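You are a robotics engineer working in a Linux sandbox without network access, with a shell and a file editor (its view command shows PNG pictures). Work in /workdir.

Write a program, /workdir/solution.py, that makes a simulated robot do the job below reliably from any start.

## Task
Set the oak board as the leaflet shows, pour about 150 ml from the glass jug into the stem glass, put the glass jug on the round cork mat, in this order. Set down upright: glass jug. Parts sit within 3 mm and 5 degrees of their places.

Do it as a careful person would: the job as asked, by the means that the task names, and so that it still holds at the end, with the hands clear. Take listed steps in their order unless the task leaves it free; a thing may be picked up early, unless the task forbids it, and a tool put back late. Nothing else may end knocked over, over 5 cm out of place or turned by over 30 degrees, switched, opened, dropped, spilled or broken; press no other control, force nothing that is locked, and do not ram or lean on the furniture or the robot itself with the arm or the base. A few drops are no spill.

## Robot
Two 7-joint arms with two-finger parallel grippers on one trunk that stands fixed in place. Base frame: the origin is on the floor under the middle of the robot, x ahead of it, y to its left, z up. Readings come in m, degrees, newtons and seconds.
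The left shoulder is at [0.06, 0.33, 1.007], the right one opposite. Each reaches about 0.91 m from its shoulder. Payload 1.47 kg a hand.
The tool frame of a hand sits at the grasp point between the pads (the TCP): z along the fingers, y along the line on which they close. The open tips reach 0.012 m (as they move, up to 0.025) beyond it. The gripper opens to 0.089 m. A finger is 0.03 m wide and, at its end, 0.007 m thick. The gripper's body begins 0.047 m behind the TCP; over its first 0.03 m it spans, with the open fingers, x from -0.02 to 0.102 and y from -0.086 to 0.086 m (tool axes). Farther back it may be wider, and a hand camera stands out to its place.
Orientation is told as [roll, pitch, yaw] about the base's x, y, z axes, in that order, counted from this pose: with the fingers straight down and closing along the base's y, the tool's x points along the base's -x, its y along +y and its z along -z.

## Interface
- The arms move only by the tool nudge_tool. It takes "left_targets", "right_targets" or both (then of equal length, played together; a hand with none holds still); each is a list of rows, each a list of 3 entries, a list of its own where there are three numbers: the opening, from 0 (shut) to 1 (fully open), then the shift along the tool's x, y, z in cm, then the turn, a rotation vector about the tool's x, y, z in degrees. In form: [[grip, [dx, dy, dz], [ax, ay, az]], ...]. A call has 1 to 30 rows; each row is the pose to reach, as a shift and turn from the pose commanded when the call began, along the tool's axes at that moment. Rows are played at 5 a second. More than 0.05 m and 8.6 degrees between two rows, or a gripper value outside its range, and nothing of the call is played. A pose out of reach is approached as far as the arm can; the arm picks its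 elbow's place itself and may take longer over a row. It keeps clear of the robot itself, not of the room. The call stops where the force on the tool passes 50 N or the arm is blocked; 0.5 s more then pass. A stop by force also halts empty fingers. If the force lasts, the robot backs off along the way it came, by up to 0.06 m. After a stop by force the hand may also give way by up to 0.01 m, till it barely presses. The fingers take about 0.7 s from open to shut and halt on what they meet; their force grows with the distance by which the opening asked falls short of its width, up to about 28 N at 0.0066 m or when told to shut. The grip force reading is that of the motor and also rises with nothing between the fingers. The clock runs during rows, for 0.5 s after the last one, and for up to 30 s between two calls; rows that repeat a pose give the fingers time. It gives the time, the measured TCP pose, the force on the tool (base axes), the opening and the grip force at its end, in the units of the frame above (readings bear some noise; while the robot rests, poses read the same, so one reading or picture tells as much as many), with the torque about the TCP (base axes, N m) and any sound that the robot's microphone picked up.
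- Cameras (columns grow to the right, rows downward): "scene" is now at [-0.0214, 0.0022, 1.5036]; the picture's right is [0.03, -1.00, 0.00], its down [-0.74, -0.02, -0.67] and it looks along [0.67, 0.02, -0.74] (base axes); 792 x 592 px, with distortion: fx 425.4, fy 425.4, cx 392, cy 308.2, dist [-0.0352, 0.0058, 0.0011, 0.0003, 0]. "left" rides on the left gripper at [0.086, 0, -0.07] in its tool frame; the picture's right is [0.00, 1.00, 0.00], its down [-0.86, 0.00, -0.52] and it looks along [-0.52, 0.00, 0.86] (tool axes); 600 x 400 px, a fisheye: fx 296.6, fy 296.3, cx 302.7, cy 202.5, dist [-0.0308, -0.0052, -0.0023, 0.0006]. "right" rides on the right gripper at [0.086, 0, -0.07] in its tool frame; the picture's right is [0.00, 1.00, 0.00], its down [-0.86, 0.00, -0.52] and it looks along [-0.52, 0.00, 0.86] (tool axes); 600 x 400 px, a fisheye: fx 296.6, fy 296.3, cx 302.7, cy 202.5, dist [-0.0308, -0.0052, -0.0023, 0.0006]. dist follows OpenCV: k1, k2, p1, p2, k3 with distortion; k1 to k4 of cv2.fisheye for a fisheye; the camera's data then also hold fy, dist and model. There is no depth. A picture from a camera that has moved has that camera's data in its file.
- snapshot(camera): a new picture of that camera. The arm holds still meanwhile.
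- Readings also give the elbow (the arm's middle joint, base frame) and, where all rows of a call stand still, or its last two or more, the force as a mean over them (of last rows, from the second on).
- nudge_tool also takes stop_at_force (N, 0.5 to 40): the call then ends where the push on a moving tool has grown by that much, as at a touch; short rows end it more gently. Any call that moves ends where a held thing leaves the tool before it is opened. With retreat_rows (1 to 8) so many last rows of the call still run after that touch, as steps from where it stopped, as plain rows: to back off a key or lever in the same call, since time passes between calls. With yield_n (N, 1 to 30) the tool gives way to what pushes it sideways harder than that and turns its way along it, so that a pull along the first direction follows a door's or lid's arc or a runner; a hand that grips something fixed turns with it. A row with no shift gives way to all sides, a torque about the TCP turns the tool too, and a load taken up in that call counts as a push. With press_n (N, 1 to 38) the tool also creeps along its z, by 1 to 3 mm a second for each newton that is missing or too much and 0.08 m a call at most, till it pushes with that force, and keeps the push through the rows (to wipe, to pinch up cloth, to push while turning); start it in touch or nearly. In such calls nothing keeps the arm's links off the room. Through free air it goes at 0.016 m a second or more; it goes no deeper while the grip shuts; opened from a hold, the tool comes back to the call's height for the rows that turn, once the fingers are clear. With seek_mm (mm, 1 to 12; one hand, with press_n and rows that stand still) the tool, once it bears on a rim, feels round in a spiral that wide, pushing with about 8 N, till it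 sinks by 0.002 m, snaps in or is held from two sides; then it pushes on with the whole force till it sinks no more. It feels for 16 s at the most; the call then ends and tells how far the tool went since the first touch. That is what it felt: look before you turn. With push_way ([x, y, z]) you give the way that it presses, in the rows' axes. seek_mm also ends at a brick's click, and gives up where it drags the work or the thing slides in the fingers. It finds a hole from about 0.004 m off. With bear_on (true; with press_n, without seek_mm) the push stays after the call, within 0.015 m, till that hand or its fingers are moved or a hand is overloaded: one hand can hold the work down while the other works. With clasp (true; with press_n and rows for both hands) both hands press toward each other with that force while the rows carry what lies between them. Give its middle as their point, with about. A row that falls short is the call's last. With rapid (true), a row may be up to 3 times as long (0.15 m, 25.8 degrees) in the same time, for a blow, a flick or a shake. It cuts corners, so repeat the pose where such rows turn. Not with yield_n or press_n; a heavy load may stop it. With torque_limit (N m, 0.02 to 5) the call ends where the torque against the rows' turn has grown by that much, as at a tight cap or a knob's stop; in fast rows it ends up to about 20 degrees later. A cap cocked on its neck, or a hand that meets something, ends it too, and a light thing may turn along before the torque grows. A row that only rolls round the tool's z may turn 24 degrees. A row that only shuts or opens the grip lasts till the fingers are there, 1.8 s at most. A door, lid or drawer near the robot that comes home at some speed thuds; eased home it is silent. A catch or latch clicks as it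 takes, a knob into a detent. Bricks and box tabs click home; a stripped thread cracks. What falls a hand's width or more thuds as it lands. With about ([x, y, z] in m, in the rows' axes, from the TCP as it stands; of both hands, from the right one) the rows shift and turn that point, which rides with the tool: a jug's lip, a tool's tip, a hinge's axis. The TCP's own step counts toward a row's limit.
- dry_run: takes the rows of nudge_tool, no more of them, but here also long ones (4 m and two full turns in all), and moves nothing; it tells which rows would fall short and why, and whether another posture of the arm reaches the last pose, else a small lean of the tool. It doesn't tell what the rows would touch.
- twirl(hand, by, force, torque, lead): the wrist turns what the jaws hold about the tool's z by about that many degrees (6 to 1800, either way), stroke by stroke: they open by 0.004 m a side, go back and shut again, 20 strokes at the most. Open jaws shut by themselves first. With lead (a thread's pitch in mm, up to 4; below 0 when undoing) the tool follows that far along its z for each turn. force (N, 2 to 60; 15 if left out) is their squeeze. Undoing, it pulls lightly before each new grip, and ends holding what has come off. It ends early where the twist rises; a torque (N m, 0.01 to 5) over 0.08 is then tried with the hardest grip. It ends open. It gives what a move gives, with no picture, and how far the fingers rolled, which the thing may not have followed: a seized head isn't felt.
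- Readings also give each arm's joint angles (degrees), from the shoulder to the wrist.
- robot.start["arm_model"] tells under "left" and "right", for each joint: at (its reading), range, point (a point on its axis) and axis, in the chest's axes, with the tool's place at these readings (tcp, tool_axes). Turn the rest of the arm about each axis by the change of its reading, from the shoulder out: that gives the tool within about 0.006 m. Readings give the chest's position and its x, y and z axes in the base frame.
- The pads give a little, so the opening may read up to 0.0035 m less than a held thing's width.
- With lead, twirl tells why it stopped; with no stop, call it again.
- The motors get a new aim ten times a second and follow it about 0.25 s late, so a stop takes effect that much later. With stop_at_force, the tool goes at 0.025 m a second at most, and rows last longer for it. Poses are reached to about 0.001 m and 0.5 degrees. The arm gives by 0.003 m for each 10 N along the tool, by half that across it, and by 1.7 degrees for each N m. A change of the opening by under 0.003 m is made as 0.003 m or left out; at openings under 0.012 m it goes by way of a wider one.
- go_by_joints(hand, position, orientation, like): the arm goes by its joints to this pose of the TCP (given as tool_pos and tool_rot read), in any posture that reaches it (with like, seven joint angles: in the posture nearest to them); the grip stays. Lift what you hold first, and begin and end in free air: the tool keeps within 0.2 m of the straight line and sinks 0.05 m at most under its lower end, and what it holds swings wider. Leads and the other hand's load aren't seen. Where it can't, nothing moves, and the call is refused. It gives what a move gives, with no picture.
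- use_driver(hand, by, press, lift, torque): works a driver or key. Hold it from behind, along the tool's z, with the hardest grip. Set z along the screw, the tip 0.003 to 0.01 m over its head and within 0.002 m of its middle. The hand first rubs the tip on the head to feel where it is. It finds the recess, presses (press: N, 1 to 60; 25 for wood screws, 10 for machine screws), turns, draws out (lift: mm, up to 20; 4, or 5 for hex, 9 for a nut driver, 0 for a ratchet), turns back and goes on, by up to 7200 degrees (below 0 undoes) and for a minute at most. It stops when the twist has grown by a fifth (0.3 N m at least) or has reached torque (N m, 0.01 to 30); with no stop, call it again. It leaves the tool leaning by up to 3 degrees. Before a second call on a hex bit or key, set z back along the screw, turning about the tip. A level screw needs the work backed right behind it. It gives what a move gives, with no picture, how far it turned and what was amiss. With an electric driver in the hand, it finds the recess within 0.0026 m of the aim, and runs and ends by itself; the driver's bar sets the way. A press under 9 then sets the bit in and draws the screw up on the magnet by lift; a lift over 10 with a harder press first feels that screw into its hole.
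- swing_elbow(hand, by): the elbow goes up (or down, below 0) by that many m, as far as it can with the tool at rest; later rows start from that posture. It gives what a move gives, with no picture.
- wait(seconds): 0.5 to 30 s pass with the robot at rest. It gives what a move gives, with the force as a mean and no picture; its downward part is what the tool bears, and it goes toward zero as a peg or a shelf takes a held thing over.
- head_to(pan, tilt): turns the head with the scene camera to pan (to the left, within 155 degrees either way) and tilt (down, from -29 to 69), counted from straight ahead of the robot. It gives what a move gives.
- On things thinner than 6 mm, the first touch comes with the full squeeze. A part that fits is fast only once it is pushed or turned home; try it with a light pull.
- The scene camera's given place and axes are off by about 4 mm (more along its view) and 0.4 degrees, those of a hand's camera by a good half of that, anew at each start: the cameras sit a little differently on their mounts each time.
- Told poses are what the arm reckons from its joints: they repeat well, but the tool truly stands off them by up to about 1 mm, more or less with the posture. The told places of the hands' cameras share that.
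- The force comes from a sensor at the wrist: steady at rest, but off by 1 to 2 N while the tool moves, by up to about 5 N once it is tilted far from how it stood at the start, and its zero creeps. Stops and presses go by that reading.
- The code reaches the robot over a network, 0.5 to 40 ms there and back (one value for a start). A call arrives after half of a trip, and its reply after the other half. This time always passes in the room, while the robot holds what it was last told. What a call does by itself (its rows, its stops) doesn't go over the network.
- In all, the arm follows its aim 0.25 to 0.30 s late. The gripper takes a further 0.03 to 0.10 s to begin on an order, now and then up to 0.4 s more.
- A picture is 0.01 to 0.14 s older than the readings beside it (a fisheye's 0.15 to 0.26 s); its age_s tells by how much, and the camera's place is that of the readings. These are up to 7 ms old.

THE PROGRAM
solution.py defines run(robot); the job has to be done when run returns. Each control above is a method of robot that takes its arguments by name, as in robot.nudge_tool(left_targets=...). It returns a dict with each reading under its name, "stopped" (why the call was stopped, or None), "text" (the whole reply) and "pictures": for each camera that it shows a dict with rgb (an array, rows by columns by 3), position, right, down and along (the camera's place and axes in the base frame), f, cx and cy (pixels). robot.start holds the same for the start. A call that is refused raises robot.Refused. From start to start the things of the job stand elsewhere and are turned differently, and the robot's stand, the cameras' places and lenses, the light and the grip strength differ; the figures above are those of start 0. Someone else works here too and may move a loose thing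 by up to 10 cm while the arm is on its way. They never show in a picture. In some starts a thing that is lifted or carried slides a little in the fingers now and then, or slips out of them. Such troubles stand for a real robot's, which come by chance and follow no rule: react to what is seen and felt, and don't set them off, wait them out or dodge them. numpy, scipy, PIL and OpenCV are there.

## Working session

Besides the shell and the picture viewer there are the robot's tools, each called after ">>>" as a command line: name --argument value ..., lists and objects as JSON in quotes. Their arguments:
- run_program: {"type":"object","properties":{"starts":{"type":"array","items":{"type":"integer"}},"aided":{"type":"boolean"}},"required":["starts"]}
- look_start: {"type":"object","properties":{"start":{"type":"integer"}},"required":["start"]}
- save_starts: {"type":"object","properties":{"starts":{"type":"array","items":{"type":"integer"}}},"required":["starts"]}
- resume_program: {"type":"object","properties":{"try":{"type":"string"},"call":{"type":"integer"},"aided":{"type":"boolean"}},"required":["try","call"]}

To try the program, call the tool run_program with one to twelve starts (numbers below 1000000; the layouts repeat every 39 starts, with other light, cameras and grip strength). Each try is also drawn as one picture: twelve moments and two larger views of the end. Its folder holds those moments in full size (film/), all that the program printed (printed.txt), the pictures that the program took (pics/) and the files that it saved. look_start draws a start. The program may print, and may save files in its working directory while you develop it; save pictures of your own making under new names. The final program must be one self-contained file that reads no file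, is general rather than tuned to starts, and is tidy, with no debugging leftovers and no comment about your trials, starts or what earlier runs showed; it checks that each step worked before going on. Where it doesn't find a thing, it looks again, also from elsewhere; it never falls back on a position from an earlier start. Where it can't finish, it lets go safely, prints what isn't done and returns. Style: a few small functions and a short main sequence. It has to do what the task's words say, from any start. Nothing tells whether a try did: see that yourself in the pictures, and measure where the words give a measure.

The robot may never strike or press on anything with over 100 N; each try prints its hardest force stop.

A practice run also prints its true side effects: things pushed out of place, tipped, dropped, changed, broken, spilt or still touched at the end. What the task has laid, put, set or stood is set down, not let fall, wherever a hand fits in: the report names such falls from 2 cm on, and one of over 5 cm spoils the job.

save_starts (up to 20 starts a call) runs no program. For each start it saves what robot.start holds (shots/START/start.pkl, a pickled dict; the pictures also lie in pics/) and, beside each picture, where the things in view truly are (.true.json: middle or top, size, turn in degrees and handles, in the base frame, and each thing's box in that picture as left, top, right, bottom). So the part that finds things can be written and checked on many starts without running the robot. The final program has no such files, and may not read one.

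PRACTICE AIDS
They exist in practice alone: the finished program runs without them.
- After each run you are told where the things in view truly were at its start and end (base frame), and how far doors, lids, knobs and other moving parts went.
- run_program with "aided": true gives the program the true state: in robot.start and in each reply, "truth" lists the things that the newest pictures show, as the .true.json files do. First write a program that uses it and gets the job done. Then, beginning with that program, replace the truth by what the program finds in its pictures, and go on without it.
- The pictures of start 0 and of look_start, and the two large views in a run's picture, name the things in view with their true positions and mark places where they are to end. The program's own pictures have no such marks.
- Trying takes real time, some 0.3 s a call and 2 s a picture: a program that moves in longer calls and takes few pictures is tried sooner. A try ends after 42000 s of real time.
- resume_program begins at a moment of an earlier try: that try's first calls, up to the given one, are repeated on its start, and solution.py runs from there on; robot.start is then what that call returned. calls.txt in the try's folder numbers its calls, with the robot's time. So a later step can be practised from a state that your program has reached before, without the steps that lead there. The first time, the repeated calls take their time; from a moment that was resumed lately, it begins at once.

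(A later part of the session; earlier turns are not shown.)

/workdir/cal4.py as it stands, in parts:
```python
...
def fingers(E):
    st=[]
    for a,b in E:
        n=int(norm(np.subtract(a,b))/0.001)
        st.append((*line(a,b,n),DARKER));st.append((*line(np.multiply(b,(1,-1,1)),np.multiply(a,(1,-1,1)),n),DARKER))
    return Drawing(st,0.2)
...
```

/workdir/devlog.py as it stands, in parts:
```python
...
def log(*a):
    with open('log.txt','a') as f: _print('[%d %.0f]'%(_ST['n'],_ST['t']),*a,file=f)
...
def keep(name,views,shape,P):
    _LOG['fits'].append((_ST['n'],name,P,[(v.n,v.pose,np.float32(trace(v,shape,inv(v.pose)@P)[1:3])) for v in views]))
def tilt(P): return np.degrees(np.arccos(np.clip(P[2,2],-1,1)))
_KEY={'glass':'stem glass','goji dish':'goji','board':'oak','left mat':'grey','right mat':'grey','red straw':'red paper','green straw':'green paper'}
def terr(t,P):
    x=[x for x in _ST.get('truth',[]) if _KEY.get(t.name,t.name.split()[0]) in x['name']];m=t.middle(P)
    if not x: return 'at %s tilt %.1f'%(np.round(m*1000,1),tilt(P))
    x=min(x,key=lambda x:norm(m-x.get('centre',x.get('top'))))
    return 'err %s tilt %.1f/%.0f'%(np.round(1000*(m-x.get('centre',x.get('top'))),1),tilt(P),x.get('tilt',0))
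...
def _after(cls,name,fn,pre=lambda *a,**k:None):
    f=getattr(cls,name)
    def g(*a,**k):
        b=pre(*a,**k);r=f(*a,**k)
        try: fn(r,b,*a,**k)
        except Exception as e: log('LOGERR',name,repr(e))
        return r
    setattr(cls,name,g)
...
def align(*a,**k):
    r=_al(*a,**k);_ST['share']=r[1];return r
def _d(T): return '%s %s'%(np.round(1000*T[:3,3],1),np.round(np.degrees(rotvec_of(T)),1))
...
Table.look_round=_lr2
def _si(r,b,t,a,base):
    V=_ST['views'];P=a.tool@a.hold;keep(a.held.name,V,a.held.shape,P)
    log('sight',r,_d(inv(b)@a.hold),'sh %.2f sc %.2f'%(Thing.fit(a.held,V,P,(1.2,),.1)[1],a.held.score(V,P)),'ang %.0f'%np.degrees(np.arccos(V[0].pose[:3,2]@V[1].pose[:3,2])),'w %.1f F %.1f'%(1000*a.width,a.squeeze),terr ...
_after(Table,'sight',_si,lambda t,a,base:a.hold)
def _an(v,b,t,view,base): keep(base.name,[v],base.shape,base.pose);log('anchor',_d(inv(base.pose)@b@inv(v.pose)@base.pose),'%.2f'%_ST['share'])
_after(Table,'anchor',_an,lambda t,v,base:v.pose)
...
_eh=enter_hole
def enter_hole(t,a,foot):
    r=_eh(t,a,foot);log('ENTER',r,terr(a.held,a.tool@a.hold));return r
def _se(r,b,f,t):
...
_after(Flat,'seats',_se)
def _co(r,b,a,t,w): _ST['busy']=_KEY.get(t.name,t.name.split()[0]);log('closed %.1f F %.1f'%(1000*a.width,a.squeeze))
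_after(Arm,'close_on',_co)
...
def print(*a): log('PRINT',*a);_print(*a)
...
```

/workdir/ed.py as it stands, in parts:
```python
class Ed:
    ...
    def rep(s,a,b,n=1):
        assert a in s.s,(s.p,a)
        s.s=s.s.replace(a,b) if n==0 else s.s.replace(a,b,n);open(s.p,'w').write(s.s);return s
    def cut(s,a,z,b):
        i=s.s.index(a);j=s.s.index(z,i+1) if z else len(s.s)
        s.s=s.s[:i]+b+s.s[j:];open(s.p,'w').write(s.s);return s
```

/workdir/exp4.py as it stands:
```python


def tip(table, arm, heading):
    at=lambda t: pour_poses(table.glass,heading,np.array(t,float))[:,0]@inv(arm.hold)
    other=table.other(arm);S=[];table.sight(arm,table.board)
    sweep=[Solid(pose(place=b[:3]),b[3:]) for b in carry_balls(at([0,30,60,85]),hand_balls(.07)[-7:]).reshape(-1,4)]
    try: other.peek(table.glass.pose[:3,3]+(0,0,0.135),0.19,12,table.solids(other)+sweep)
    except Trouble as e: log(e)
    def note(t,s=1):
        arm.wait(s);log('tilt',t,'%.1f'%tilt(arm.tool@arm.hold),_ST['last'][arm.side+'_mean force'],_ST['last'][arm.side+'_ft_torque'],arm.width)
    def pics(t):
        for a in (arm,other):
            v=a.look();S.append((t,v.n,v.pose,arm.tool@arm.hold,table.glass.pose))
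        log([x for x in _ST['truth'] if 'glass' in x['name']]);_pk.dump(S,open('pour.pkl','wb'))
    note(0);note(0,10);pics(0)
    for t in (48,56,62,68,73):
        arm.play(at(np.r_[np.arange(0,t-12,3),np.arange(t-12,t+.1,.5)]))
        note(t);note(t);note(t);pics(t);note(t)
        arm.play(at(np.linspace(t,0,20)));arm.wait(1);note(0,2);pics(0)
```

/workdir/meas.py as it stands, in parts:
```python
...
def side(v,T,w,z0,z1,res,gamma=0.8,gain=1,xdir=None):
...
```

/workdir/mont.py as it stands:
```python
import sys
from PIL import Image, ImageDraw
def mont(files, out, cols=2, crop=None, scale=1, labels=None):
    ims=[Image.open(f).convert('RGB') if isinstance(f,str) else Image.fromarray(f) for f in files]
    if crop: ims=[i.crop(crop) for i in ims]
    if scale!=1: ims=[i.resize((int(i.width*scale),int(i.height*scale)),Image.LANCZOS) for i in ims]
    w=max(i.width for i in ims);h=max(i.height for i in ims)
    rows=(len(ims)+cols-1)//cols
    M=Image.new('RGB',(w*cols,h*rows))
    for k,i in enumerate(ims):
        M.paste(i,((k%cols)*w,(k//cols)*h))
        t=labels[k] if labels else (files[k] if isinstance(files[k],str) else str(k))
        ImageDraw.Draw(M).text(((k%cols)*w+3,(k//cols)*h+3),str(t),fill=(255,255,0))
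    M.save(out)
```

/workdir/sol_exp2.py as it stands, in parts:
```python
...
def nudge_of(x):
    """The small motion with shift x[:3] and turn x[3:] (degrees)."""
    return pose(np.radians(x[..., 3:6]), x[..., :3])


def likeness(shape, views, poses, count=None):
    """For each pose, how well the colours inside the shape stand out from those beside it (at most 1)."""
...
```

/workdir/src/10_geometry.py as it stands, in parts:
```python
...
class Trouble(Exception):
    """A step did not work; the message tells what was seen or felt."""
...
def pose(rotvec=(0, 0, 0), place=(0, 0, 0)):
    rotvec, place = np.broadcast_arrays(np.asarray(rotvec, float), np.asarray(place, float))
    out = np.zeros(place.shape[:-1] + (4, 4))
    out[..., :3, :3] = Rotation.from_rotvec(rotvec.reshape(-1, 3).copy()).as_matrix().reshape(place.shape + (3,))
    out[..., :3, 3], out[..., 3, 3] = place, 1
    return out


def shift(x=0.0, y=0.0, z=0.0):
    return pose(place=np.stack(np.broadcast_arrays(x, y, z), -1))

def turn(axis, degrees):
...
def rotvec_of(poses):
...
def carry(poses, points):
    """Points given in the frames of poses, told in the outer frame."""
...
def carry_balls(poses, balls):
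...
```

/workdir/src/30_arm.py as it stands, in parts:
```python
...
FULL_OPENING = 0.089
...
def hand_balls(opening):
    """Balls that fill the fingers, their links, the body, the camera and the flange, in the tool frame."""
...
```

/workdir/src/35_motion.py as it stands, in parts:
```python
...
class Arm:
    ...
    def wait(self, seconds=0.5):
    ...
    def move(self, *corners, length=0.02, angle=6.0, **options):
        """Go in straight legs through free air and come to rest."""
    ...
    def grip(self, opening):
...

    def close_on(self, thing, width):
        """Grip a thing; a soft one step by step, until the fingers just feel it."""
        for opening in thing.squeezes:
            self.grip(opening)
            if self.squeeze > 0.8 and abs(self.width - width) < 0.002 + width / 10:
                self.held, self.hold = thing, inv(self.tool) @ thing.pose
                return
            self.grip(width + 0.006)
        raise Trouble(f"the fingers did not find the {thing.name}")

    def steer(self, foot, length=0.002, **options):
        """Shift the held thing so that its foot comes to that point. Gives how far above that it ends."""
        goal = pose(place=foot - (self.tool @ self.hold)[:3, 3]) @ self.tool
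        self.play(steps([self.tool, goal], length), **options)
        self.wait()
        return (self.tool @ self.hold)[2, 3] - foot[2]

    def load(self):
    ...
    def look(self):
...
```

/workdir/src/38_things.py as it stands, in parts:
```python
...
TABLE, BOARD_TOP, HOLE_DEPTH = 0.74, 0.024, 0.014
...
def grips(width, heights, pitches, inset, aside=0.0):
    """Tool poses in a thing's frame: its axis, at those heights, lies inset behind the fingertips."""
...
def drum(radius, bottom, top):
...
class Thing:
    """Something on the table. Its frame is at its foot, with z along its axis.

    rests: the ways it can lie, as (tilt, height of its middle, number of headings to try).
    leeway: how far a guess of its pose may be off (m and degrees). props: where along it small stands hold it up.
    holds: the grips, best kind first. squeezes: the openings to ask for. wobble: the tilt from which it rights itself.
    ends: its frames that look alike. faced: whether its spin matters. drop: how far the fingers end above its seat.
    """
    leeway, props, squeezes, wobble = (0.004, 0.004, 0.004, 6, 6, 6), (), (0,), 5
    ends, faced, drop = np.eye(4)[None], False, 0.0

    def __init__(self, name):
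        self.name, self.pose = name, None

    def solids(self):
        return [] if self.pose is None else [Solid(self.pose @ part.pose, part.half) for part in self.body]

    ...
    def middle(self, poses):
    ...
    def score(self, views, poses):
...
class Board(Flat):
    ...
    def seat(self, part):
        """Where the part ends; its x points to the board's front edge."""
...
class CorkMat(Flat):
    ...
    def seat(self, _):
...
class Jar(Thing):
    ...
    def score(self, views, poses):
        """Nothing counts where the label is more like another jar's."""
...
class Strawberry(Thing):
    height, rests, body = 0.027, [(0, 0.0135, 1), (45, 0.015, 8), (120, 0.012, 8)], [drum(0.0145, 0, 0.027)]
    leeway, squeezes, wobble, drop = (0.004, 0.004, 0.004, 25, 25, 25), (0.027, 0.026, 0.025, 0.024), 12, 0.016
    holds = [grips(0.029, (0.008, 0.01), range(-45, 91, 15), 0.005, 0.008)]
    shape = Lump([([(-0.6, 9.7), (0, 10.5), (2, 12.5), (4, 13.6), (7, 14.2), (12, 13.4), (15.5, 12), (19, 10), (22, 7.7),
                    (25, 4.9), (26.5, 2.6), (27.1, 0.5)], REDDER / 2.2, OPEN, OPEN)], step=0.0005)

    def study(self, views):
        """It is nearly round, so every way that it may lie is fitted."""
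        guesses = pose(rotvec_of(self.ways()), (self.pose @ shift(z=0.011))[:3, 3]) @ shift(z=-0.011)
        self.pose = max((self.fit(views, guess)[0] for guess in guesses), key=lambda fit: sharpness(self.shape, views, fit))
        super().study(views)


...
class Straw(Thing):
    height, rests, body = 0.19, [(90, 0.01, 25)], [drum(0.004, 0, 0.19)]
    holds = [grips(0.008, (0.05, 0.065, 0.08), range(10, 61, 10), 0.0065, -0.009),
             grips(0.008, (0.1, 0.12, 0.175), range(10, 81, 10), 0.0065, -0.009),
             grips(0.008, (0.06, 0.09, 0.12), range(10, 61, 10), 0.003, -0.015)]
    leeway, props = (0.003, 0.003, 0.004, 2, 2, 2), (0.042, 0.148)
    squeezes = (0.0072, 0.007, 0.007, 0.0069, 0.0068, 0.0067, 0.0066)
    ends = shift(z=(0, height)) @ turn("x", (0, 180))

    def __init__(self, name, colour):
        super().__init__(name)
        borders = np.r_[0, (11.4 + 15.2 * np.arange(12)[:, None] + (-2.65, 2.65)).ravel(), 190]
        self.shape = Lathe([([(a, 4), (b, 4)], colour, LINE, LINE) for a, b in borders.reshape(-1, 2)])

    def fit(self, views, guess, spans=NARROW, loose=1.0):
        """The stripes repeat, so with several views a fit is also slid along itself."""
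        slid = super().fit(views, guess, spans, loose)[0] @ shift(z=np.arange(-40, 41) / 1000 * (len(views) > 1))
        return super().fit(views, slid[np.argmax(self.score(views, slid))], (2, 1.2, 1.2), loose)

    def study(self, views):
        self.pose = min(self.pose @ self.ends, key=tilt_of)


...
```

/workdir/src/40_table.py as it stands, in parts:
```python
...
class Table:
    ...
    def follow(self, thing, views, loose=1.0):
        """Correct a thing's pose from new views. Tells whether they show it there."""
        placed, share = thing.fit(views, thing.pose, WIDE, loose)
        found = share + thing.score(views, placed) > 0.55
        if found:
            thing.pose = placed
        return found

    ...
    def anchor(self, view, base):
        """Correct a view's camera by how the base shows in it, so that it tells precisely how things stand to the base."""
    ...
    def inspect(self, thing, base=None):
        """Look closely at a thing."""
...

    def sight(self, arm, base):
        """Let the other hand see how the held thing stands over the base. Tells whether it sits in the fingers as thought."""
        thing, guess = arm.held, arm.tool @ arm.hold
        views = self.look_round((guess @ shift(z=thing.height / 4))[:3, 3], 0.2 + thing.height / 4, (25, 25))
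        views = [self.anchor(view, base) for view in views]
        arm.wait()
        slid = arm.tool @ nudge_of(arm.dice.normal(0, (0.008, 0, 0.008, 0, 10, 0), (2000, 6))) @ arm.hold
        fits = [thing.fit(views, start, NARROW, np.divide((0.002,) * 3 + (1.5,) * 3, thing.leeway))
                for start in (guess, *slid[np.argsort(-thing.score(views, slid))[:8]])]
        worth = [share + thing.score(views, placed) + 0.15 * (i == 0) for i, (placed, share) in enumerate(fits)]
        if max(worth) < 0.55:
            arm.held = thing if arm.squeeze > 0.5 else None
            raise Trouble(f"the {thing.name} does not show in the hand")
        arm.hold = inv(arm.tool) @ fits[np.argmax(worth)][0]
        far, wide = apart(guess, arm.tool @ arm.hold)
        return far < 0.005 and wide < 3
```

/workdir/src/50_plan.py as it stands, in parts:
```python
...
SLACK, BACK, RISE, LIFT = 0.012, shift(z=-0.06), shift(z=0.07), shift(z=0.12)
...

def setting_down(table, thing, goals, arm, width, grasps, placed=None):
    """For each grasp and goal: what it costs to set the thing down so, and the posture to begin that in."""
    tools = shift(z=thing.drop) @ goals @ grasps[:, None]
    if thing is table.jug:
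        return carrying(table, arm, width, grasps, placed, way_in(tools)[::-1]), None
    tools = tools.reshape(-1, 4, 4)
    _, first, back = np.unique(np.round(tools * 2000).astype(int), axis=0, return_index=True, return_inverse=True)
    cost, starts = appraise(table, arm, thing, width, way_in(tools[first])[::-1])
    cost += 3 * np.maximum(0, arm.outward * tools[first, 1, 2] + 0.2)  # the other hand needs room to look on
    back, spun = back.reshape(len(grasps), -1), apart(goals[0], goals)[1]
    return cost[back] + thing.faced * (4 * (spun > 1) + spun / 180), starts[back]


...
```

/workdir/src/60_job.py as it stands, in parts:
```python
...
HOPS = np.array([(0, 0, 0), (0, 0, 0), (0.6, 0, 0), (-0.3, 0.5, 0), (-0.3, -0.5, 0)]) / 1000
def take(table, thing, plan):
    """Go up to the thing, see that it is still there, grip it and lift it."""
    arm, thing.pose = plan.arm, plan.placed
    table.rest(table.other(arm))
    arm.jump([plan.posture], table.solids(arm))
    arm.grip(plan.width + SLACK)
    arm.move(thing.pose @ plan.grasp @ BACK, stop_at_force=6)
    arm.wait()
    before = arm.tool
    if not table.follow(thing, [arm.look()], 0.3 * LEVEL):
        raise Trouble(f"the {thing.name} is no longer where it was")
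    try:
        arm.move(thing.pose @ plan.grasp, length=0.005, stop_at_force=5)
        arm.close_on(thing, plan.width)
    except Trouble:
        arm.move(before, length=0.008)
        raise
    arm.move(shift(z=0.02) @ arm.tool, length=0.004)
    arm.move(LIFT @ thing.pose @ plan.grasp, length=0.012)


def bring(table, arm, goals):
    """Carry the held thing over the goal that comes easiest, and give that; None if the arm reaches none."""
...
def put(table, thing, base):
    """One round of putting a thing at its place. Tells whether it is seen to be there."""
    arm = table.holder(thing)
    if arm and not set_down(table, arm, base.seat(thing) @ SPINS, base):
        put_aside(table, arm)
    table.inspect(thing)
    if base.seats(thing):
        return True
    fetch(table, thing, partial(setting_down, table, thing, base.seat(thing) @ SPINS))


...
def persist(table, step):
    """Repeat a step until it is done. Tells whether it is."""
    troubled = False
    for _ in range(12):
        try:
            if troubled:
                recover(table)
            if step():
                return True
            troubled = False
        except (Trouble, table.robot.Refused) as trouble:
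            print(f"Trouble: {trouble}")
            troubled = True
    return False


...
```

```bash
cd /workdir && ls runs | tail -30; d=$(ls -d runs/020_* | head -1); grep -n "def check_hold" -A32 $d/solution.py; grep -n "def refit" -A22 $d/solution.py; grep -n "def set_down" -A40 $d/solution.py; cat lib.py lg.sh ed.py build.sh t.py
```

```text
009_start1
010_start15
011_start10
012_start10
013_start10
013_start15
014_start10
015_start10
016_start10
017_start15
018_start100
018_start40
018_start41
018_start47
018_start50
018_start55
018_start70
018_start71
019_start5
019_start8
020_start5
020_start8
021_start10
021_start16
021_start5
021_start8
022_start10
022_start16
022_start5
022_start8
526:    def check_hold(self):
527-        """See how the thing sits in the fingers: it may have slid or turned between the pads. Gives the view."""
528-        view, thing, fits = self.look(), self.held, []
529-        slid = nudge_of(self.dice.normal(0, (0.008, 0, 0.008, 0, 10, 0), (500, 6))) @ self.hold
530-        for guess in (self.hold, *slid[np.argsort(-likeness(thing.shape, [view], self.tool @ slid))[:8]]):
531-            x, share = align([(view, thing.shape)], lambda x, *_: inv(self.lens) @ nudge_of(x) @ guess,
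532-                             (0.001, 0.001, 0.001, 0.5, 1.5, 0.5), WIDE)
533-            fits.append((share + 0.08 * (guess is self.hold), nudge_of(x) @ guess))
534-        share, hold = max(fits, key=lambda fit: fit[0])
535-        if share > 0.25:
536-            self.hold = hold
537-        elif self.squeeze < 0.5:
538-            self.held = None
539-            raise Trouble(f"the {thing.name} is not in the hand")
540-        view.hide(carry_balls(self.tool, self.load()))
541-        return view
542-
543-    def load(self):
544-        return carry_balls(self.hold, self.held.balls()) if self.held else np.zeros((0, 4))
545-
546-    def balls(self, q, hand=None):
547-        hand = np.vstack([hand_balls(self.width), self.load()]) if hand is None else hand
548-        return np.concatenate([self.chain.balls(q), carry_balls(self.chain.forward(q)[0], hand)], -2)
549-
550-    def solids(self):
551-        rough = np.vstack([(0, 0, -0.04, 0.09), (0.07, 0, -0.09, 0.05), hand_balls(0)[-3:], self.load()])
552-        return [Solid(pose(place=ball[:3]), ball[3:]) for ball in self.balls(self.q, rough)]
553-
554-    def gap(self, q, solids, hand=None):
555-        balls = self.balls(q, hand)
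556-        return np.minimum(clearance(solids, balls), clearance(TRUNK, balls[..., 2:, :]))
557-
558-    def leg_gap(self, a, b, solids):
731:    def refit(self, view):
732-        """Correct the pose from a close view; gives the change."""
733-        x, share = align([(view, self.marks)], lambda x, *_: inv(view.pose) @ self.pose @ nudge_of(x),
734-                         (0.002, 0.002, 0.0005, 0.05, 0.05, 0.5))
735-        if share < 0.15:
736-            raise Trouble(f"the {self.name} is not where it was")
737-        before, self.pose = self.pose, self.pose @ nudge_of(x)
738-        return self.pose @ inv(before)
739-
740-    def seats(self, thing):
741-        """Whether the thing is at its place."""
742-        seat = self.seat(thing)
743-        turned = apart(thing.pose, seat)[1] if thing.faced else tilt_of(thing.pose)
744-        return norm(thing.middle(thing.pose) - thing.middle(seat)) < 0.003 and turned < 4.5
745-
746-
747-class Board(Flat):
748-    height, rests, body = BOARD_TOP, [(0, BOARD_TOP / 2, 60)], [slab(0.32, 0.16, BOARD_TOP)]
749-    rims = [(*circle(width / 2000, BOARD_TOP, (x / 1000, y / 1000)), DARKER) for x, y, width in HOLES.values()]
750-    shape, marks = Drawing([(*oblong(shift(z=BOARD_TOP), 0.32, 0.16), (3, 0, -6))] * 2 + rims), Drawing(rims)
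751-
752-    def seat(self, part):
753-        """Where the part ends; its x points to the board's front edge."""
1220:def set_down(table, arm, goals, base=None):
1221-    """Set the held thing down at one of the goals, which go with the base. Tells whether the arm could get it there."""
1222-    goal = bring(table, arm, goals)
1223-    if goal is None:
1224-        return False
1225-    for height in (0.05, 0.022):
1226-        arm.move(shift(z=height) @ goal @ inv(arm.hold), stop_at_force=6)
1227-        view = arm.check_hold()
1228-        goal = base.refit(view) @ goal if base else goal
1229-    arm.move(shift(z=0.019) @ goal @ inv(arm.hold), stop_at_force=6)
1230-    lower(arm, goal[:3, 3])
1231-    release(arm, goal)
1232-    return True
1233-
1234-
1235-def put_aside(table, arm):
1236-    if not any(set_down(table, arm, spot @ SPINS) for spot in (arm.held.pose, *table.parking(arm.held))):
1237-        raise Trouble(f"no place to put the {arm.held.name} aside")
1238-
1239-
1240-def fetch(table, thing, afterwards):
1241-    """Take the thing so that the rest can be done. Where it lies badly for that, only set it down in a better way."""
1242-    plan = plan_pick(table, thing, thing.pose, afterwards)
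1243-    if plan.arm:
1244-        return take(table, thing, plan)
1245-    for spot in table.parking(thing):
1246-        if plan_pick(table, thing, spot, afterwards).cost < 8:
1247-            goals = spot[None] if thing is table.jug else spot @ SPINS
1248-            plan = plan_pick(table, thing, thing.pose, partial(setting_down, table, thing, goals))
1249-            if plan.arm:
1250-                take(table, thing, plan)
1251-                return set_down(table, plan.arm, goals)
1252-    raise Trouble(f"no way to take the {thing.name}")
1253-
1254-
1255-# ---------------------------------------------------------------- the job
1256-
1257-def put(table, thing, base):
1258-    """One round of putting a thing at its place. Tells whether it is seen to be there."""
1259-    arm = table.holder(thing)
1260-    if arm and not set_down(table, arm, base.seat(thing) @ SPINS, base):
import glob,pickle,sys,os,time
for _f in sorted(glob.glob('/workdir/src/*.py')): exec(compile(open(_f).read(),_f,'exec'))
from mont import mont
np.set_printoptions(precision=3,suppress=True,linewidth=200)
def overlay(view,items,scale=2,crop=None,gamma=1):
    im=cv2.resize(np.clip(view.rgb,0,255),None,fx=scale,fy=scale,interpolation=cv2.INTER_CUBIC)
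    im=(255*(np.clip(im,0,255)/255.)**gamma).astype(np.uint8);allp=[]
    for shape,T in items:
        pts,px,n,c=trace(view,shape,inv(view.pose)@T)
        for p,m in zip((px+0.5)*scale-0.5,n):
            cv2.line(im,tuple((p*16).astype(int)),tuple(((p+m*2.5)*16).astype(int)),(0,255,255),1,cv2.LINE_AA,4)
        allp.append(px)
    if crop:
        c=np.concatenate(allp);c=((c.min(0)+c.max(0))/2*scale).astype(int) if len(c) else np.array([300,200])*scale
        im=np.pad(im,((crop,crop),(crop,crop),(0,0)));im=im[c[1]:c[1]+2*crop,c[0]:c[0]+2*crop]
    return im
def thaw(d):
    v=View.__new__(View);v.__dict__.update(d);v.rgb=np.float32(v.rgb);v.free=np.float32(v.free);v.soft=np.log(cv2.GaussianBlur(v.rgb,(0,0),1.2)+20);return v
def survey(s):
    D,T=pickle.load(open(sorted(glob.glob(f'/workdir/runs/*_start{s}/survey.pkl'))[-1],'rb'))
    return [thaw(d) for d in D],T
import json
class Run:
    def __init__(s,pat):
        s.dir=sorted(glob.glob(f'/workdir/runs/{pat}'))[-1];L=pickle.load(open(s.dir+'/log.pkl','rb'));s.fits=L['fits'];s.L=L
        s.V={v[0]:v for v in L['views'] if v and v[1]>=0}
        s.pics=[f for f in sorted(glob.glob(s.dir+'/pics/*.png'),key=lambda f:int(f.split('/')[-1].split('_')[0])) if '/000_' not in f[len(s.dir):]]
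    def view(s,n):
        _,k,P,free,truth=s.V[n];p=json.load(open(s.pics[k][:-3]+'json'));p['rgb']=cv2.imread(s.pics[k])[:,:,::-1];p.setdefault('model','')
        v=View(p);v.pose=P;v.free=np.float32(np.unpackbits(free)[:v.free.size].reshape(v.free.shape));v.truth=truth;v.n=n;return v
    def sets(s,name):
        return [(n,nm,P,[s.view(v[0]) for v in vs]) for n,nm,P,vs in s.fits if name in nm]
def plot(x,ys,lo=None,hi=None,size=(380,180)):
    im=np.full((size[1],size[0],3),255,np.uint8);ys=np.array(ys);lo=ys.min() if lo is None else lo;hi=ys.max() if hi is None else hi
    X=lambda v:(np.asarray(v)-np.min(x))/np.ptp(x)*(size[0]-1);Y=lambda v:(hi-np.asarray(v))/(hi-lo)*(size[1]-1)
    cv2.line(im,(int(X(0)),0),(int(X(0)),size[1]),(200,200,200));cv2.line(im,(0,int(Y(0))),(size[0],int(Y(0))),(200,200,200));cv2.rectangle(im,(0,0),(size[0]-1,size[1]-1),(0,0,0))
    for y,c in zip(ys,[(0,0,255),(255,0,0),(0,160,0),(200,0,200),(0,0,0)]): cv2.polylines(im,[np.int32(np.c_[X(x),Y(y)])],False,c,1,cv2.LINE_AA)
    cv2.putText(im,'%.2f..%.2f'%(lo,hi),(size[0]-100,12),0,.4,(0,0,0));return im
S8=(41,47,55,70,50,71,40,100)
def tr(v,key): return [x for x in v.truth if key in x['name']][0]
def table_of(R,upto='jug'):
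    """a Table (no robot) with the flats as the run found them, and the survey views"""
    t=Table.__new__(Table);A=Arm
    class N:
        def __init__(s,r,side): s.side=side;s.held=None;s.outward=1 if side=='left' else -1
    globals()['Arm']=N;Table.__init__(t,None);globals()['Arm']=A
    for th in t.flats+[t.leaflet]:
        f=[f for f in R.fits if f[1]==th.name]
        if f: th.pose=f[0][2]
    V=[R.view(n) for n in sorted(R.V)[:7]];t.board.pose=t.board.fit(V[1:],t.board.pose,WIDE)[0]
    return t,V
#!/bin/sh
# lg.sh RUN from to [extra grep -v]
awk -v a=$2 -v b=$3 '{n=substr($1,2)+0; if (n>=a && n<=b) print}' /workdir/runs/$1/log.txt | grep -v "anchor\|as much as was asked${4:+\\|$4}" | sed 's/  */ /g;s/\[ /[/g;s/ \]/]/g' | cut -c1-170
class Ed:
    def __init__(s,p): s.p=p;s.s=open(p).read()
    def rep(s,a,b,n=1):
        assert a in s.s,(s.p,a)
        s.s=s.s.replace(a,b) if n==0 else s.s.replace(a,b,n);open(s.p,'w').write(s.s);return s
    def cut(s,a,z,b):
        i=s.s.index(a);j=s.s.index(z,i+1) if z else len(s.s)
        s.s=s.s[:i]+b+s.s[j:];open(s.p,'w').write(s.s);return s
#!/bin/sh
# build.sh [dev tails...]
cd /workdir; cat src/*.py "$@" > solution.py; python3 solution.py && wc -l solution.py
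"""t.py [starts]: the whole job on the fake robot"""
import os;os.environ['OMP_NUM_THREADS']='1';os.environ['OPENBLAS_NUM_THREADS']='1'
import glob,sys
for _f in sorted(glob.glob('/workdir/src/*.py')): exec(compile(open(_f).read(),_f,'exec'))
exec(open('fake.py').read())
def one(n):
    import io,contextlib,traceback
    G=globals();stub(n);r=Fake(n);t0=time.time();out=io.StringIO();tk=take;pp=plan_pick;N=[0]
    def take2(table,thing,p):
        print('%s%s:%s%.1f%s'%(thing.name[:3],'(%d)'%N[0] if N[0]>1 else '',p.arm.side[0],p.cost,'' if p.width==thing.holds[0].width else '*'),end=' ');N[0]=0;return tk(table,thing,p)
    def pp2(*a): N[0]+=1;return pp(*a)
    G['take']=take2;G['plan_pick']=pp2;G['tip']=lambda *a:None
    G['persist']=lambda table,step:any(step() for _ in range(8))
    if os.environ.get('ONLY'):
        pt=put
        def put2(table,thing,base):
            if any(k in thing.name for k in os.environ['ONLY'].split(',')): return pt(table,thing,base)
            thing.pose=base.seat(thing);return True
        G['put']=put2
        if 'jug' not in os.environ['ONLY']: G['pour']=lambda t:True
    with contextlib.redirect_stdout(out):
        try: run(r)
        except Trouble as e: print('TROUBLE',e,[f.name for f in traceback.extract_tb(e.__traceback__)][4:])
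        except Exception: print(traceback.format_exc())
    return '%d [%.0fs %dp cpu %.0f] '%(n,r.t,r.pics,time.time()-t0)+out.getvalue().strip().replace('Done.','')
if __name__=='__main__':
    from multiprocessing import Pool
    for l in Pool(2,maxtasksperchild=1).imap(one,[int(a) for a in sys.argv[1:]] or range(39)): print(l,flush=True)
```

```bash
cd /workdir && cat fake.py show.py; ls start0/pics; cat start0/pics/000_scene.true.json 2>/dev/null | head -50; python3 -c "
import json,glob
f=sorted(glob.glob('shots/5/pics/*scene*.true.json'))[0]
for x in json.load(open(f)): print(x)
"
```

```text
"""kinematic stand-in for the robot: catches code errors and tests the planner (perception is stubbed with the truth)"""
import pickle,json,sys,os,time
def truth_of(s):
    T={}
    for c in ('scene','left','right'):
        for x in json.load(open(f'/workdir/shots/{s}/pics/000_{c}.true.json'))['things']: T[x['name']]=x
    return T
class Fake:
    class Refused(Exception): pass
    def __init__(s,n):
        s.start=pickle.load(open(f'/workdir/shots/{n}/start.pkl','rb'));s.t=0;s.pics=0
        s.ch={k:Chain(s.start,k) for k in ('left','right')};s.q={k:np.radians(s.start[k+'_joint angles']) for k in s.ch};s.w={k:.089 for k in s.ch};s.bw={k:0 for k in s.ch}
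    def reply(s):
        r=dict(time=s.t,stopped=None,text='',pictures=s.start['pictures'])
        for k,c in s.ch.items():
            T=c.forward(s.q[k])[0]
            r.update({k+'_tool_pos':T[:3,3],k+'_tool_rot':Rotation.from_matrix((T@turn('y',180))[:3,:3]).as_euler('xyz',degrees=True),k+'_joint angles':np.degrees(s.q[k]),k+'_width':s.w[k],k+'_force':[0,0,0],k+'_finger_force':5*(s.w[k]<=s.bw[k]),k+'_mean force':[0,0,0]})
        return r
    def wait(s,seconds): s.t+=seconds;return s.reply()
    def head_to(s,**k): return s.reply()
    def snapshot(s,camera): s.pics+=1;return s.reply()
    def go_by_joints(s,hand,position,orientation,like): s.t+=1+np.abs(np.radians(like)-s.q[hand]).max();s.q[hand]=np.radians(like);return s.reply()
    def nudge_tool(s,left_targets=None,right_targets=None,**o):
        k,rows=('left',left_targets) if left_targets else ('right',right_targets);c=s.ch[k];T=c.forward(s.q[k])[0];last=T
        assert len(rows)<=30
        for g,d,a in rows:
            G=T@pose(np.radians(a),np.array(d)/100);far,wide=apart(last,G);assert far<=.05 and wide<=8.6 and 0<=g<=1;last=G
            s.q[k]=c.solve(s.q[k],G,4)[0];s.w[k]=max(g*.089,s.bw[k])
        s.t+=.5+.2*len(rows);return s.reply()
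def true_pose(t,T,n):
    key={'glass':'stem glass','board':'oak','red straw':'red paper','green straw':'green paper'}.get(t.name,t.name.split()[0])
    b=T['oak board']['centre']
    if t.name=='leaflet': return shift(b[0]+.115,b[1]-.03,.74)@turn('z',-90)
    if t.name=='left mat': g=T['stem glass'];return shift(*g['centre'][:2],.74)@turn('z',g['yaw'])@shift(-.06,-.06)
    if t.name=='right mat': g=T['wooden seed scoop'];return shift(*g['centre'][:2],.74)@turn('z',g['yaw'])@shift(-.028,-.09)
    x=[x for k,x in T.items() if key in k][0]
    if 'top' in x: return shift(*x['top'][:2],.74)
    if t.name=='jug': return shift(*x['centre'][:2],.748)@turn('z',x['yaw']-90)@shift(.018)
    if x['tilt']<3: return shift(*x['centre'][:2],x['foot_top_z'][0])@turn('z',x['yaw'])
    if t.name=='scoop': return shift(*x['centre'])@turn('z',x['yaw']-180)@turn('y',95)@turn('z',-90)@shift(z=-.046)
    return shift(*x['centre'])@turn('z',x['yaw']+SIGN)@turn('y',x['tilt'])@shift(z=-t.height/2)
SIGN=-90
def stub(n):
    T=truth_of(n);G=globals()
    G['align']=lambda sights,place,spread,spans=0:(np.zeros(len(spread)),0.9)
    Thing.search=lambda t,v,sp,h=0:(true_pose(t,T,n) if t.pose is None else t.pose,0.9)
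    for c in (Thing,Straw,Jar,Jug,Scoop,Strawberry): c.fit=lambda t,v,g,spans=0,loose=1:(g,0.9);c.score=lambda t,v,p:np.full(p.shape[:-2],0.9);c.study=lambda t,v:None
    def flip(t,v): t.pose=max(t.pose@t.ends,key=lambda p:p[2,2])
    Straw.study=flip
    co=Arm.close_on
    def close_on(a,t,w): a.robot.bw[a.side]=w-.0005;co(a,t,w)
    Arm.close_on=close_on
    gr=Arm.grip
    def grip(a,o):
        if o>a.robot.bw[a.side]+.008: a.robot.bw[a.side]=0
        gr(a,o)
    Arm.grip=grip
    class V:
        def __init__(s,p): s.pose=np.eye(4)
        def hide(s,b): pass
    G['View']=V;G['likeness']=lambda sh,v,p,c=None:np.zeros(p.shape[:-2])
"""show.py RUN call[:name] ... : overlays of the logged fits"""
import sys,pickle,glob,cv2,numpy as np
from mont import mont
run=glob.glob(f'/workdir/runs/{sys.argv[1]}')[0];L=pickle.load(open(run+'/log.pkl','rb'))
PIC=dict(zip([int(l.split()[0]) for l in open(run+'/calls.txt') if 'snapshot' in l],sorted(glob.glob(run+'/pics/*.png'),key=lambda f:int(f.split('/')[-1].split('_')[0]))[3:]))
ims=[];lab=[];S=2;C=200;full=False
for a in sys.argv[2:]:
    if a=='full': full=True;S=1;continue
    if a[0]=='x': S=float(a[1:]);continue
    n,_,name=a.partition(':');V={}
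    for k,nm,P,views in L['fits']:
        if k==int(n) and name in nm:
            for vn,_,tr in views: V.setdefault(vn,[]).append(tr)
    if not V: V={int(n):[]}
    for vn,trs in V.items():
        f=PIC[vn];im=cv2.resize(cv2.imread(f)[:,:,::-1],None,fx=S,fy=S,interpolation=cv2.INTER_CUBIC)
        for px,nn in trs:
            for p,m in zip((px+.5)*S-.5,nn): cv2.line(im,tuple((p*16).astype(int)),tuple(((p+m*1.5)*16).astype(int)),(0,255,255),1,cv2.LINE_AA,4)
        if not full:
            c=trs[0][0] if trs and len(trs[0][0]) else np.array([[300,200]]);c=((c.min(0)+c.max(0))/2*S).astype(int)
            im=np.pad(im,((C,C),(C,C),(0,0)))[c[1]:c[1]+2*C,c[0]:c[0]+2*C]
        ims.append(np.ascontiguousarray(im));lab.append(f'{a} {vn}')
mont(ims,'/workdir/v/a.png',min(len(ims),3 if full else 4),labels=lab)
000_left.json
000_left.png
000_right.json
000_right.png
000_scene.json
000_scene.png
time_s
things
```

```bash
cd /workdir && cp -r src src_bak2 && cat > e1.py <<'EOF'
from ed import Ed
e=Ed('src/35_motion.py')
e.cut('    def close_on(self','    def steer(','''    def close_on(self, thing, width, grasp):
        """Grip a thing; a soft one step by step, until the fingers just feel it. The pads centre it between them."""
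        for squeeze in thing.squeezes:
            self.grip(max(0, width - squeeze))
            if self.squeeze > 0.8 and abs(self.width - width) < 0.002 + width / 10:
                off = inv(self.tool) @ thing.pose @ grasp
                self.held, self.hold = thing, pose(rotvec_of(off) * (0, 1, 0), off[:3, 3] * (1, 0, 1)) @ inv(grasp)
                return
            self.grip(width + 0.006)
        raise Trouble(f"the fingers did not find the {thing.name}")

    def check_hold(self, view):
        """Correct from the hand's own view how the thing sits in the fingers."""

''')
e=Ed('src/38_things.py')
e.rep('squeezes: the openings to ask for.','squeezes: by how much less than its width to shut.')
e.rep('drop: how far the fingers end above its seat.','drop: how far above its seat it may be let go.')
e.rep('(), (0,), 5','(), (FULL_OPENING,), 5')
e.rep('(0.027, 0.026, 0.025, 0.024), 12, 0.016','(0.0015, 0.002, 0.003, 0.004, 0.005), 12, 0.018')
e.rep('holds = [grips(0.029, (0.008, 0.01), range(-45, 91, 15), 0.005, 0.008)]','holds = [grips(0.029, (0.008, 0.01), range(-45, 91, 15), 0.004, 0.008), grips(0.025, (0.017,), (90,), 0.001)]')
e.rep('(0.0072, 0.007, 0.007, 0.0069, 0.0068, 0.0067, 0.0066)','(0.0008, 0.001, 0.001, 0.0011, 0.0012, 0.0013, 0.0014)')
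e=Ed('src/40_table.py')
e.rep('found = share + thing.score(views, placed) > 0.55','found = share + likeness(thing.shape, views, placed) > 0.55')
e.cut('\n    def sight(self',None,'')
e=Ed('src/50_plan.py')
e.rep('''def setting_down(''','''def stand_off(thing, width, grasps):
    """How far over the floor of its hole a thing has to be let go, since the fingers don't fit in."""
    balls = carry_balls(grasps, hand_balls(width))
    return np.clip(HOLE_DEPTH + 0.002 - (balls[..., 2] - balls[..., 3]).min(-1), 0.002, thing.drop)


def setting_down(''')
e.rep('    tools = shift(z=thing.drop) @ goals @ grasps[:, None]\n','    drops = stand_off(thing, width, grasps)[:, None]\n    tools = shift(z=drops) @ goals @ grasps[:, None]\n')
e.cut('    cost += 3 * np.maximum(0, arm.outward','    back, spun','')
e.rep('return cost[back] + thing.faced','return cost[back] + 150 * drops + thing.faced')
e=Ed('src/60_job.py')
e.rep('arm.close_on(thing, plan.width)','arm.close_on(thing, plan.width, plan.grasp)')
e.cut('def enter_hole','def put_aside','''def aim(table, arm, goal, base):
    """Come down over the goal, with the hand's camera on the held thing and the base. Gives the goal as it is seen."""
    seen = goal
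    for height in (0.05, 0.022):
        arm.move(shift(z=height) @ seen @ inv(arm.hold), length=0.012, stop_at_force=6)
        arm.wait()
        view = arm.look()
        arm.check_hold(view)
        if base:
            seen = arm.tool @ arm.lens @ inv(table.anchor(view, base).pose) @ goal
    return seen


def enter_hole(arm, foot):
    """Dip the held part into its hole; where it meets the rim, try again a little to the side. Tells whether it is in."""
    for spot in foot + carry(turn("z", arm.dice.uniform(0, 360)), HOPS):
        arm.steer(spot + (0, 0, HOLE_DEPTH + 0.002))
        if arm.steer(spot + (0, 0, HOLE_DEPTH - 0.005), 0.0008, stop_at_force=2.5) < 0.003:
            return True
    return False


def release(arm, goal):
    """Lower the held thing until it bears, open the fingers and draw back."""
    foot = goal[:3, 3] + (0, 0, stand_off(arm.held, arm.width, inv(arm.hold)) - 0.001)
    if not any(arm.steer(foot, 0.0012, stop_at_force=force) < 0.005 for force in (2, 3, 5)):
        raise Trouble(f"the {arm.held.name} does not go down")
    arm.held.pose, arm.held = goal, None
    arm.grip(arm.width + SLACK)
    arm.move(arm.tool @ BACK, length=0.008)
    arm.move(RISE @ arm.tool)
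    arm.grip(FULL_OPENING)


def set_down(table, arm, goals, base=None):
    """Set the held thing down at one of the goals; precisely, if they lie on a base. Tells whether that worked."""
    goal = bring(table, arm, goals)
    if goal is None:
        return False
    goal = aim(table, arm, goal, base)
    if base is table.board and not arm.held.drop and not enter_hole(arm, goal[:3, 3]):
        arm.move(LIFT @ arm.tool, length=0.012)
        return False
    release(arm, goal)
    return True


''')
e.rep('table.inspect(thing)\n    if base.seats','table.inspect(thing, base)\n    if base.seats')
e=Ed('devlog.py')
e.cut('def _si(r,b,t,a,base)','def _an(','''def _held(a):
    x=[x for x in _ST.get('truth',[]) if _KEY.get(a.held.name,a.held.name.split()[0]) in x['name']]
    return (1000*carry(inv(a.tool),np.array([x[0]['centre']]))[0],x[0]['tilt']) if x else (np.full(3,np.nan),np.nan)
def _ch(r,b,a,v):
    P=a.tool@a.hold;keep('hold '+a.held.name,[v],a.held.shape,P);c,t=_held(a)
    x,sh=align([(v,a.held.shape)],lambda x,*_:inv(a.lens)@nudge_of(x)@b,(0.0007,0.0003,0.0007,0.3,1,0.3))
    m=lambda H:np.round(1000*a.held.middle(H)-c,1)
    log('hold',_d(a.hold@inv(b)) if b is not a.hold else '','err',m(a.hold),'narrow',m(nudge_of(x)@b),'sh %.2f'%sh,'SLID' if norm(c-_ST['c0'])>1.5 else 'slid',np.round(c-_ST['c0'],1),'tilt %.1f/%.1f'%(tilt(P),t),'w %.1f F %.1f'%(1000*a.width,a.squeeze))
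_after(Arm,'check_hold',_ch,lambda a,v:a.hold)
''')
e.rep('''def enter_hole(t,a,foot):
    r=_eh(t,a,foot);log('ENTER',r,terr(a.held,a.tool@a.hold));return r''','''def enter_hole(a,foot):
    r=_eh(a,foot);log('ENTER',r);return r''')
e.rep("def _co(r,b,a,t,w): _ST['busy']=_KEY.get(t.name,t.name.split()[0]);log(","def _co(r,b,a,t,w,g): _ST['busy']=_KEY.get(t.name,t.name.split()[0]);keep('ref '+t.name,[a.look()],t.shape,a.tool@a.hold);_ST['c0']=_held(a)[0];log(")
e=Ed('fake.py')
e.rep('def close_on(a,t,w): a.robot.bw[a.side]=w-.0005;co(a,t,w)','def close_on(a,t,w,g): a.robot.bw[a.side]=w-.0005;co(a,t,w,g)')
e=Ed('exp4.py')
e.rep(';table.sight(arm,table.board)','')
EOF
python3 e1.py; cat > only.py <<'EOF'


# ---- dev: only some parts
_put0=put;_pour0=pour
def put(table,thing,base): return _put0(table,thing,base) if any(k in thing.name for k in ONLY) else True
def pour(table): return _pour0(table) if 'jug' in ONLY else True
EOF
echo "ONLY=('glass','jug')" > o.py; sed -i 's/for _ in range(12):/for _ in range(ROUNDS):/' src/60_job.py; sed -i 's/^# -* the job$/&\n\nROUNDS = 12\n/' src/60_job.py; echo "ROUNDS=5" >> o.py; ./build.sh exp4.py only.py o.py devlog.py; timeout 500 python3 t.py 5 16
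```

```text
1480 solution.py
5 [272s 46p cpu 20] ses:r1.2 hem:r1.2 chi:r1.2 goj:r1.2 Traceback (most recent call last):
  File "/workdir/t.py", line 22, in one
    try: run(r)
         ~~~^^^
  File "/workdir/src/60_job.py", line 175, in run
    while job and persist(table, next(iter(job.values()))):
                  ~~~~~~~^^^^^^^^^^^^^^^^^^^^^^^^^^^^^^^^^
  File "/workdir/t.py", line 13, in <lambda>
    G['persist']=lambda table,step:any(step() for _ in range(8))
                                   ~~~^^^^^^^^^^^^^^^^^^^^^^^^^^
  File "/workdir/t.py", line 13, in <genexpr>
    G['persist']=lambda table,step:any(step() for _ in range(8))
                                       ~~~~^^
  File "/workdir/src/60_job.py", line 122, in put
    fetch(table, thing, partial(setting_down, table, thing, base.seat(thing) @ SPINS))
    ~~~~~^^^^^^^^^^^^^^^^^^^^^^^^^^^^^^^^^^^^^^^^^^^^^^^^^^^^^^^^^^^^^^^^^^^^^^^^^^^^^
  File "/workdir/src/60_job.py", line 96, in fetch
    plan = plan_pick(table, thing, thing.pose, afterwards)
  File "/workdir/t.py", line 11, in pp2
    def pp2(*a): N[0]+=1;return pp(*a)
                                ~~^^^^
  File "/workdir/src/50_plan.py", line 110, in plan_pick
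    cost, starts = appraise(table, arm, thing, hold.width, way_in(placed @ grasps))
                                                           ~~~~~~^^^^^^^^^^^^^^^^^
  File "/workdir/src/50_plan.py", line 12, in way_in
    return np.concatenate([[RISE @ grasps @ BACK], steps([RISE @ grasps @ BACK, grasps @ BACK, grasps, LIFT @ grasps], 0.031)])
                                                   ~~~~~^^^^^^^^^^^^^^^^^^^^^^^^^^^^^^^^^^^^^^^^^^^^^^^^^^^^^^^^^^^^^^^^^^^^^
  File "/workdir/src/10_geometry.py", line 76, in steps
    count = int(max(np.max(far) / length, np.max(wide) / angle)) + 1
                    ~~~~~~^^^^^
    return _wrapreduction(a, np.maximum, 'max', axis, None, out,
                          keepdims=keepdims, initial=initial, where=where)
    return ufunc.reduce(obj, axis, dtype, out, **passkwargs)
           ~~~~~~~~~~~~^^^^^^^^^^^^^^^^^^^^^^^^^^^^^^^^^^^^^
ValueError: zero-size array to reduction operation maximum which has no identity
16 [651s 97p cpu 39] ses:r1.2 hem:r1.3 chi:r1.2 goj:r1.2 str:r3.5 sco:r2.4 gla:l2.8 red:r3.0 gre:l1.5 jug:l2.7 
```

```bash
cd /workdir && python3 - <<'EOF'
from ed import Ed
e=Ed('src/38_things.py')
e.rep('    height, rests, body = 0.027, [(0, 0.0135, 1), (45, 0.015, 8), (120, 0.012, 8)], [drum(0.0145, 0, 0.027)]\n','    height, rests = 0.027, [(0, 0.0135, 1), (45, 0.015, 8), (120, 0.012, 8)]\n    body = [drum(0.0145, 0, 0.012), drum(0.0125, 0.012, 0.027)]\n')
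EOF
./build.sh exp4.py only.py o.py devlog.py; timeout 500 python3 t.py 5 8
```

```text
1481 solution.py
5 [655s 97p cpu 34] ses:r1.2 hem:r1.2 chi:r1.2 goj:r1.2 str:l3.9 sco:r2.1 gla:l1.8 red:l3.1 gre:l1.5 jug:l5.4 
8 [764s 109p cpu 44] ses:r1.8 hem:r1.2 chi:r1.2 goj:r1.2 str:r3.5 sco:r5.6 sco:l1.3 gla:l1.5 red:l3.1 gre:l1.5 jug(4):l3.1* jug:l6.1 
```

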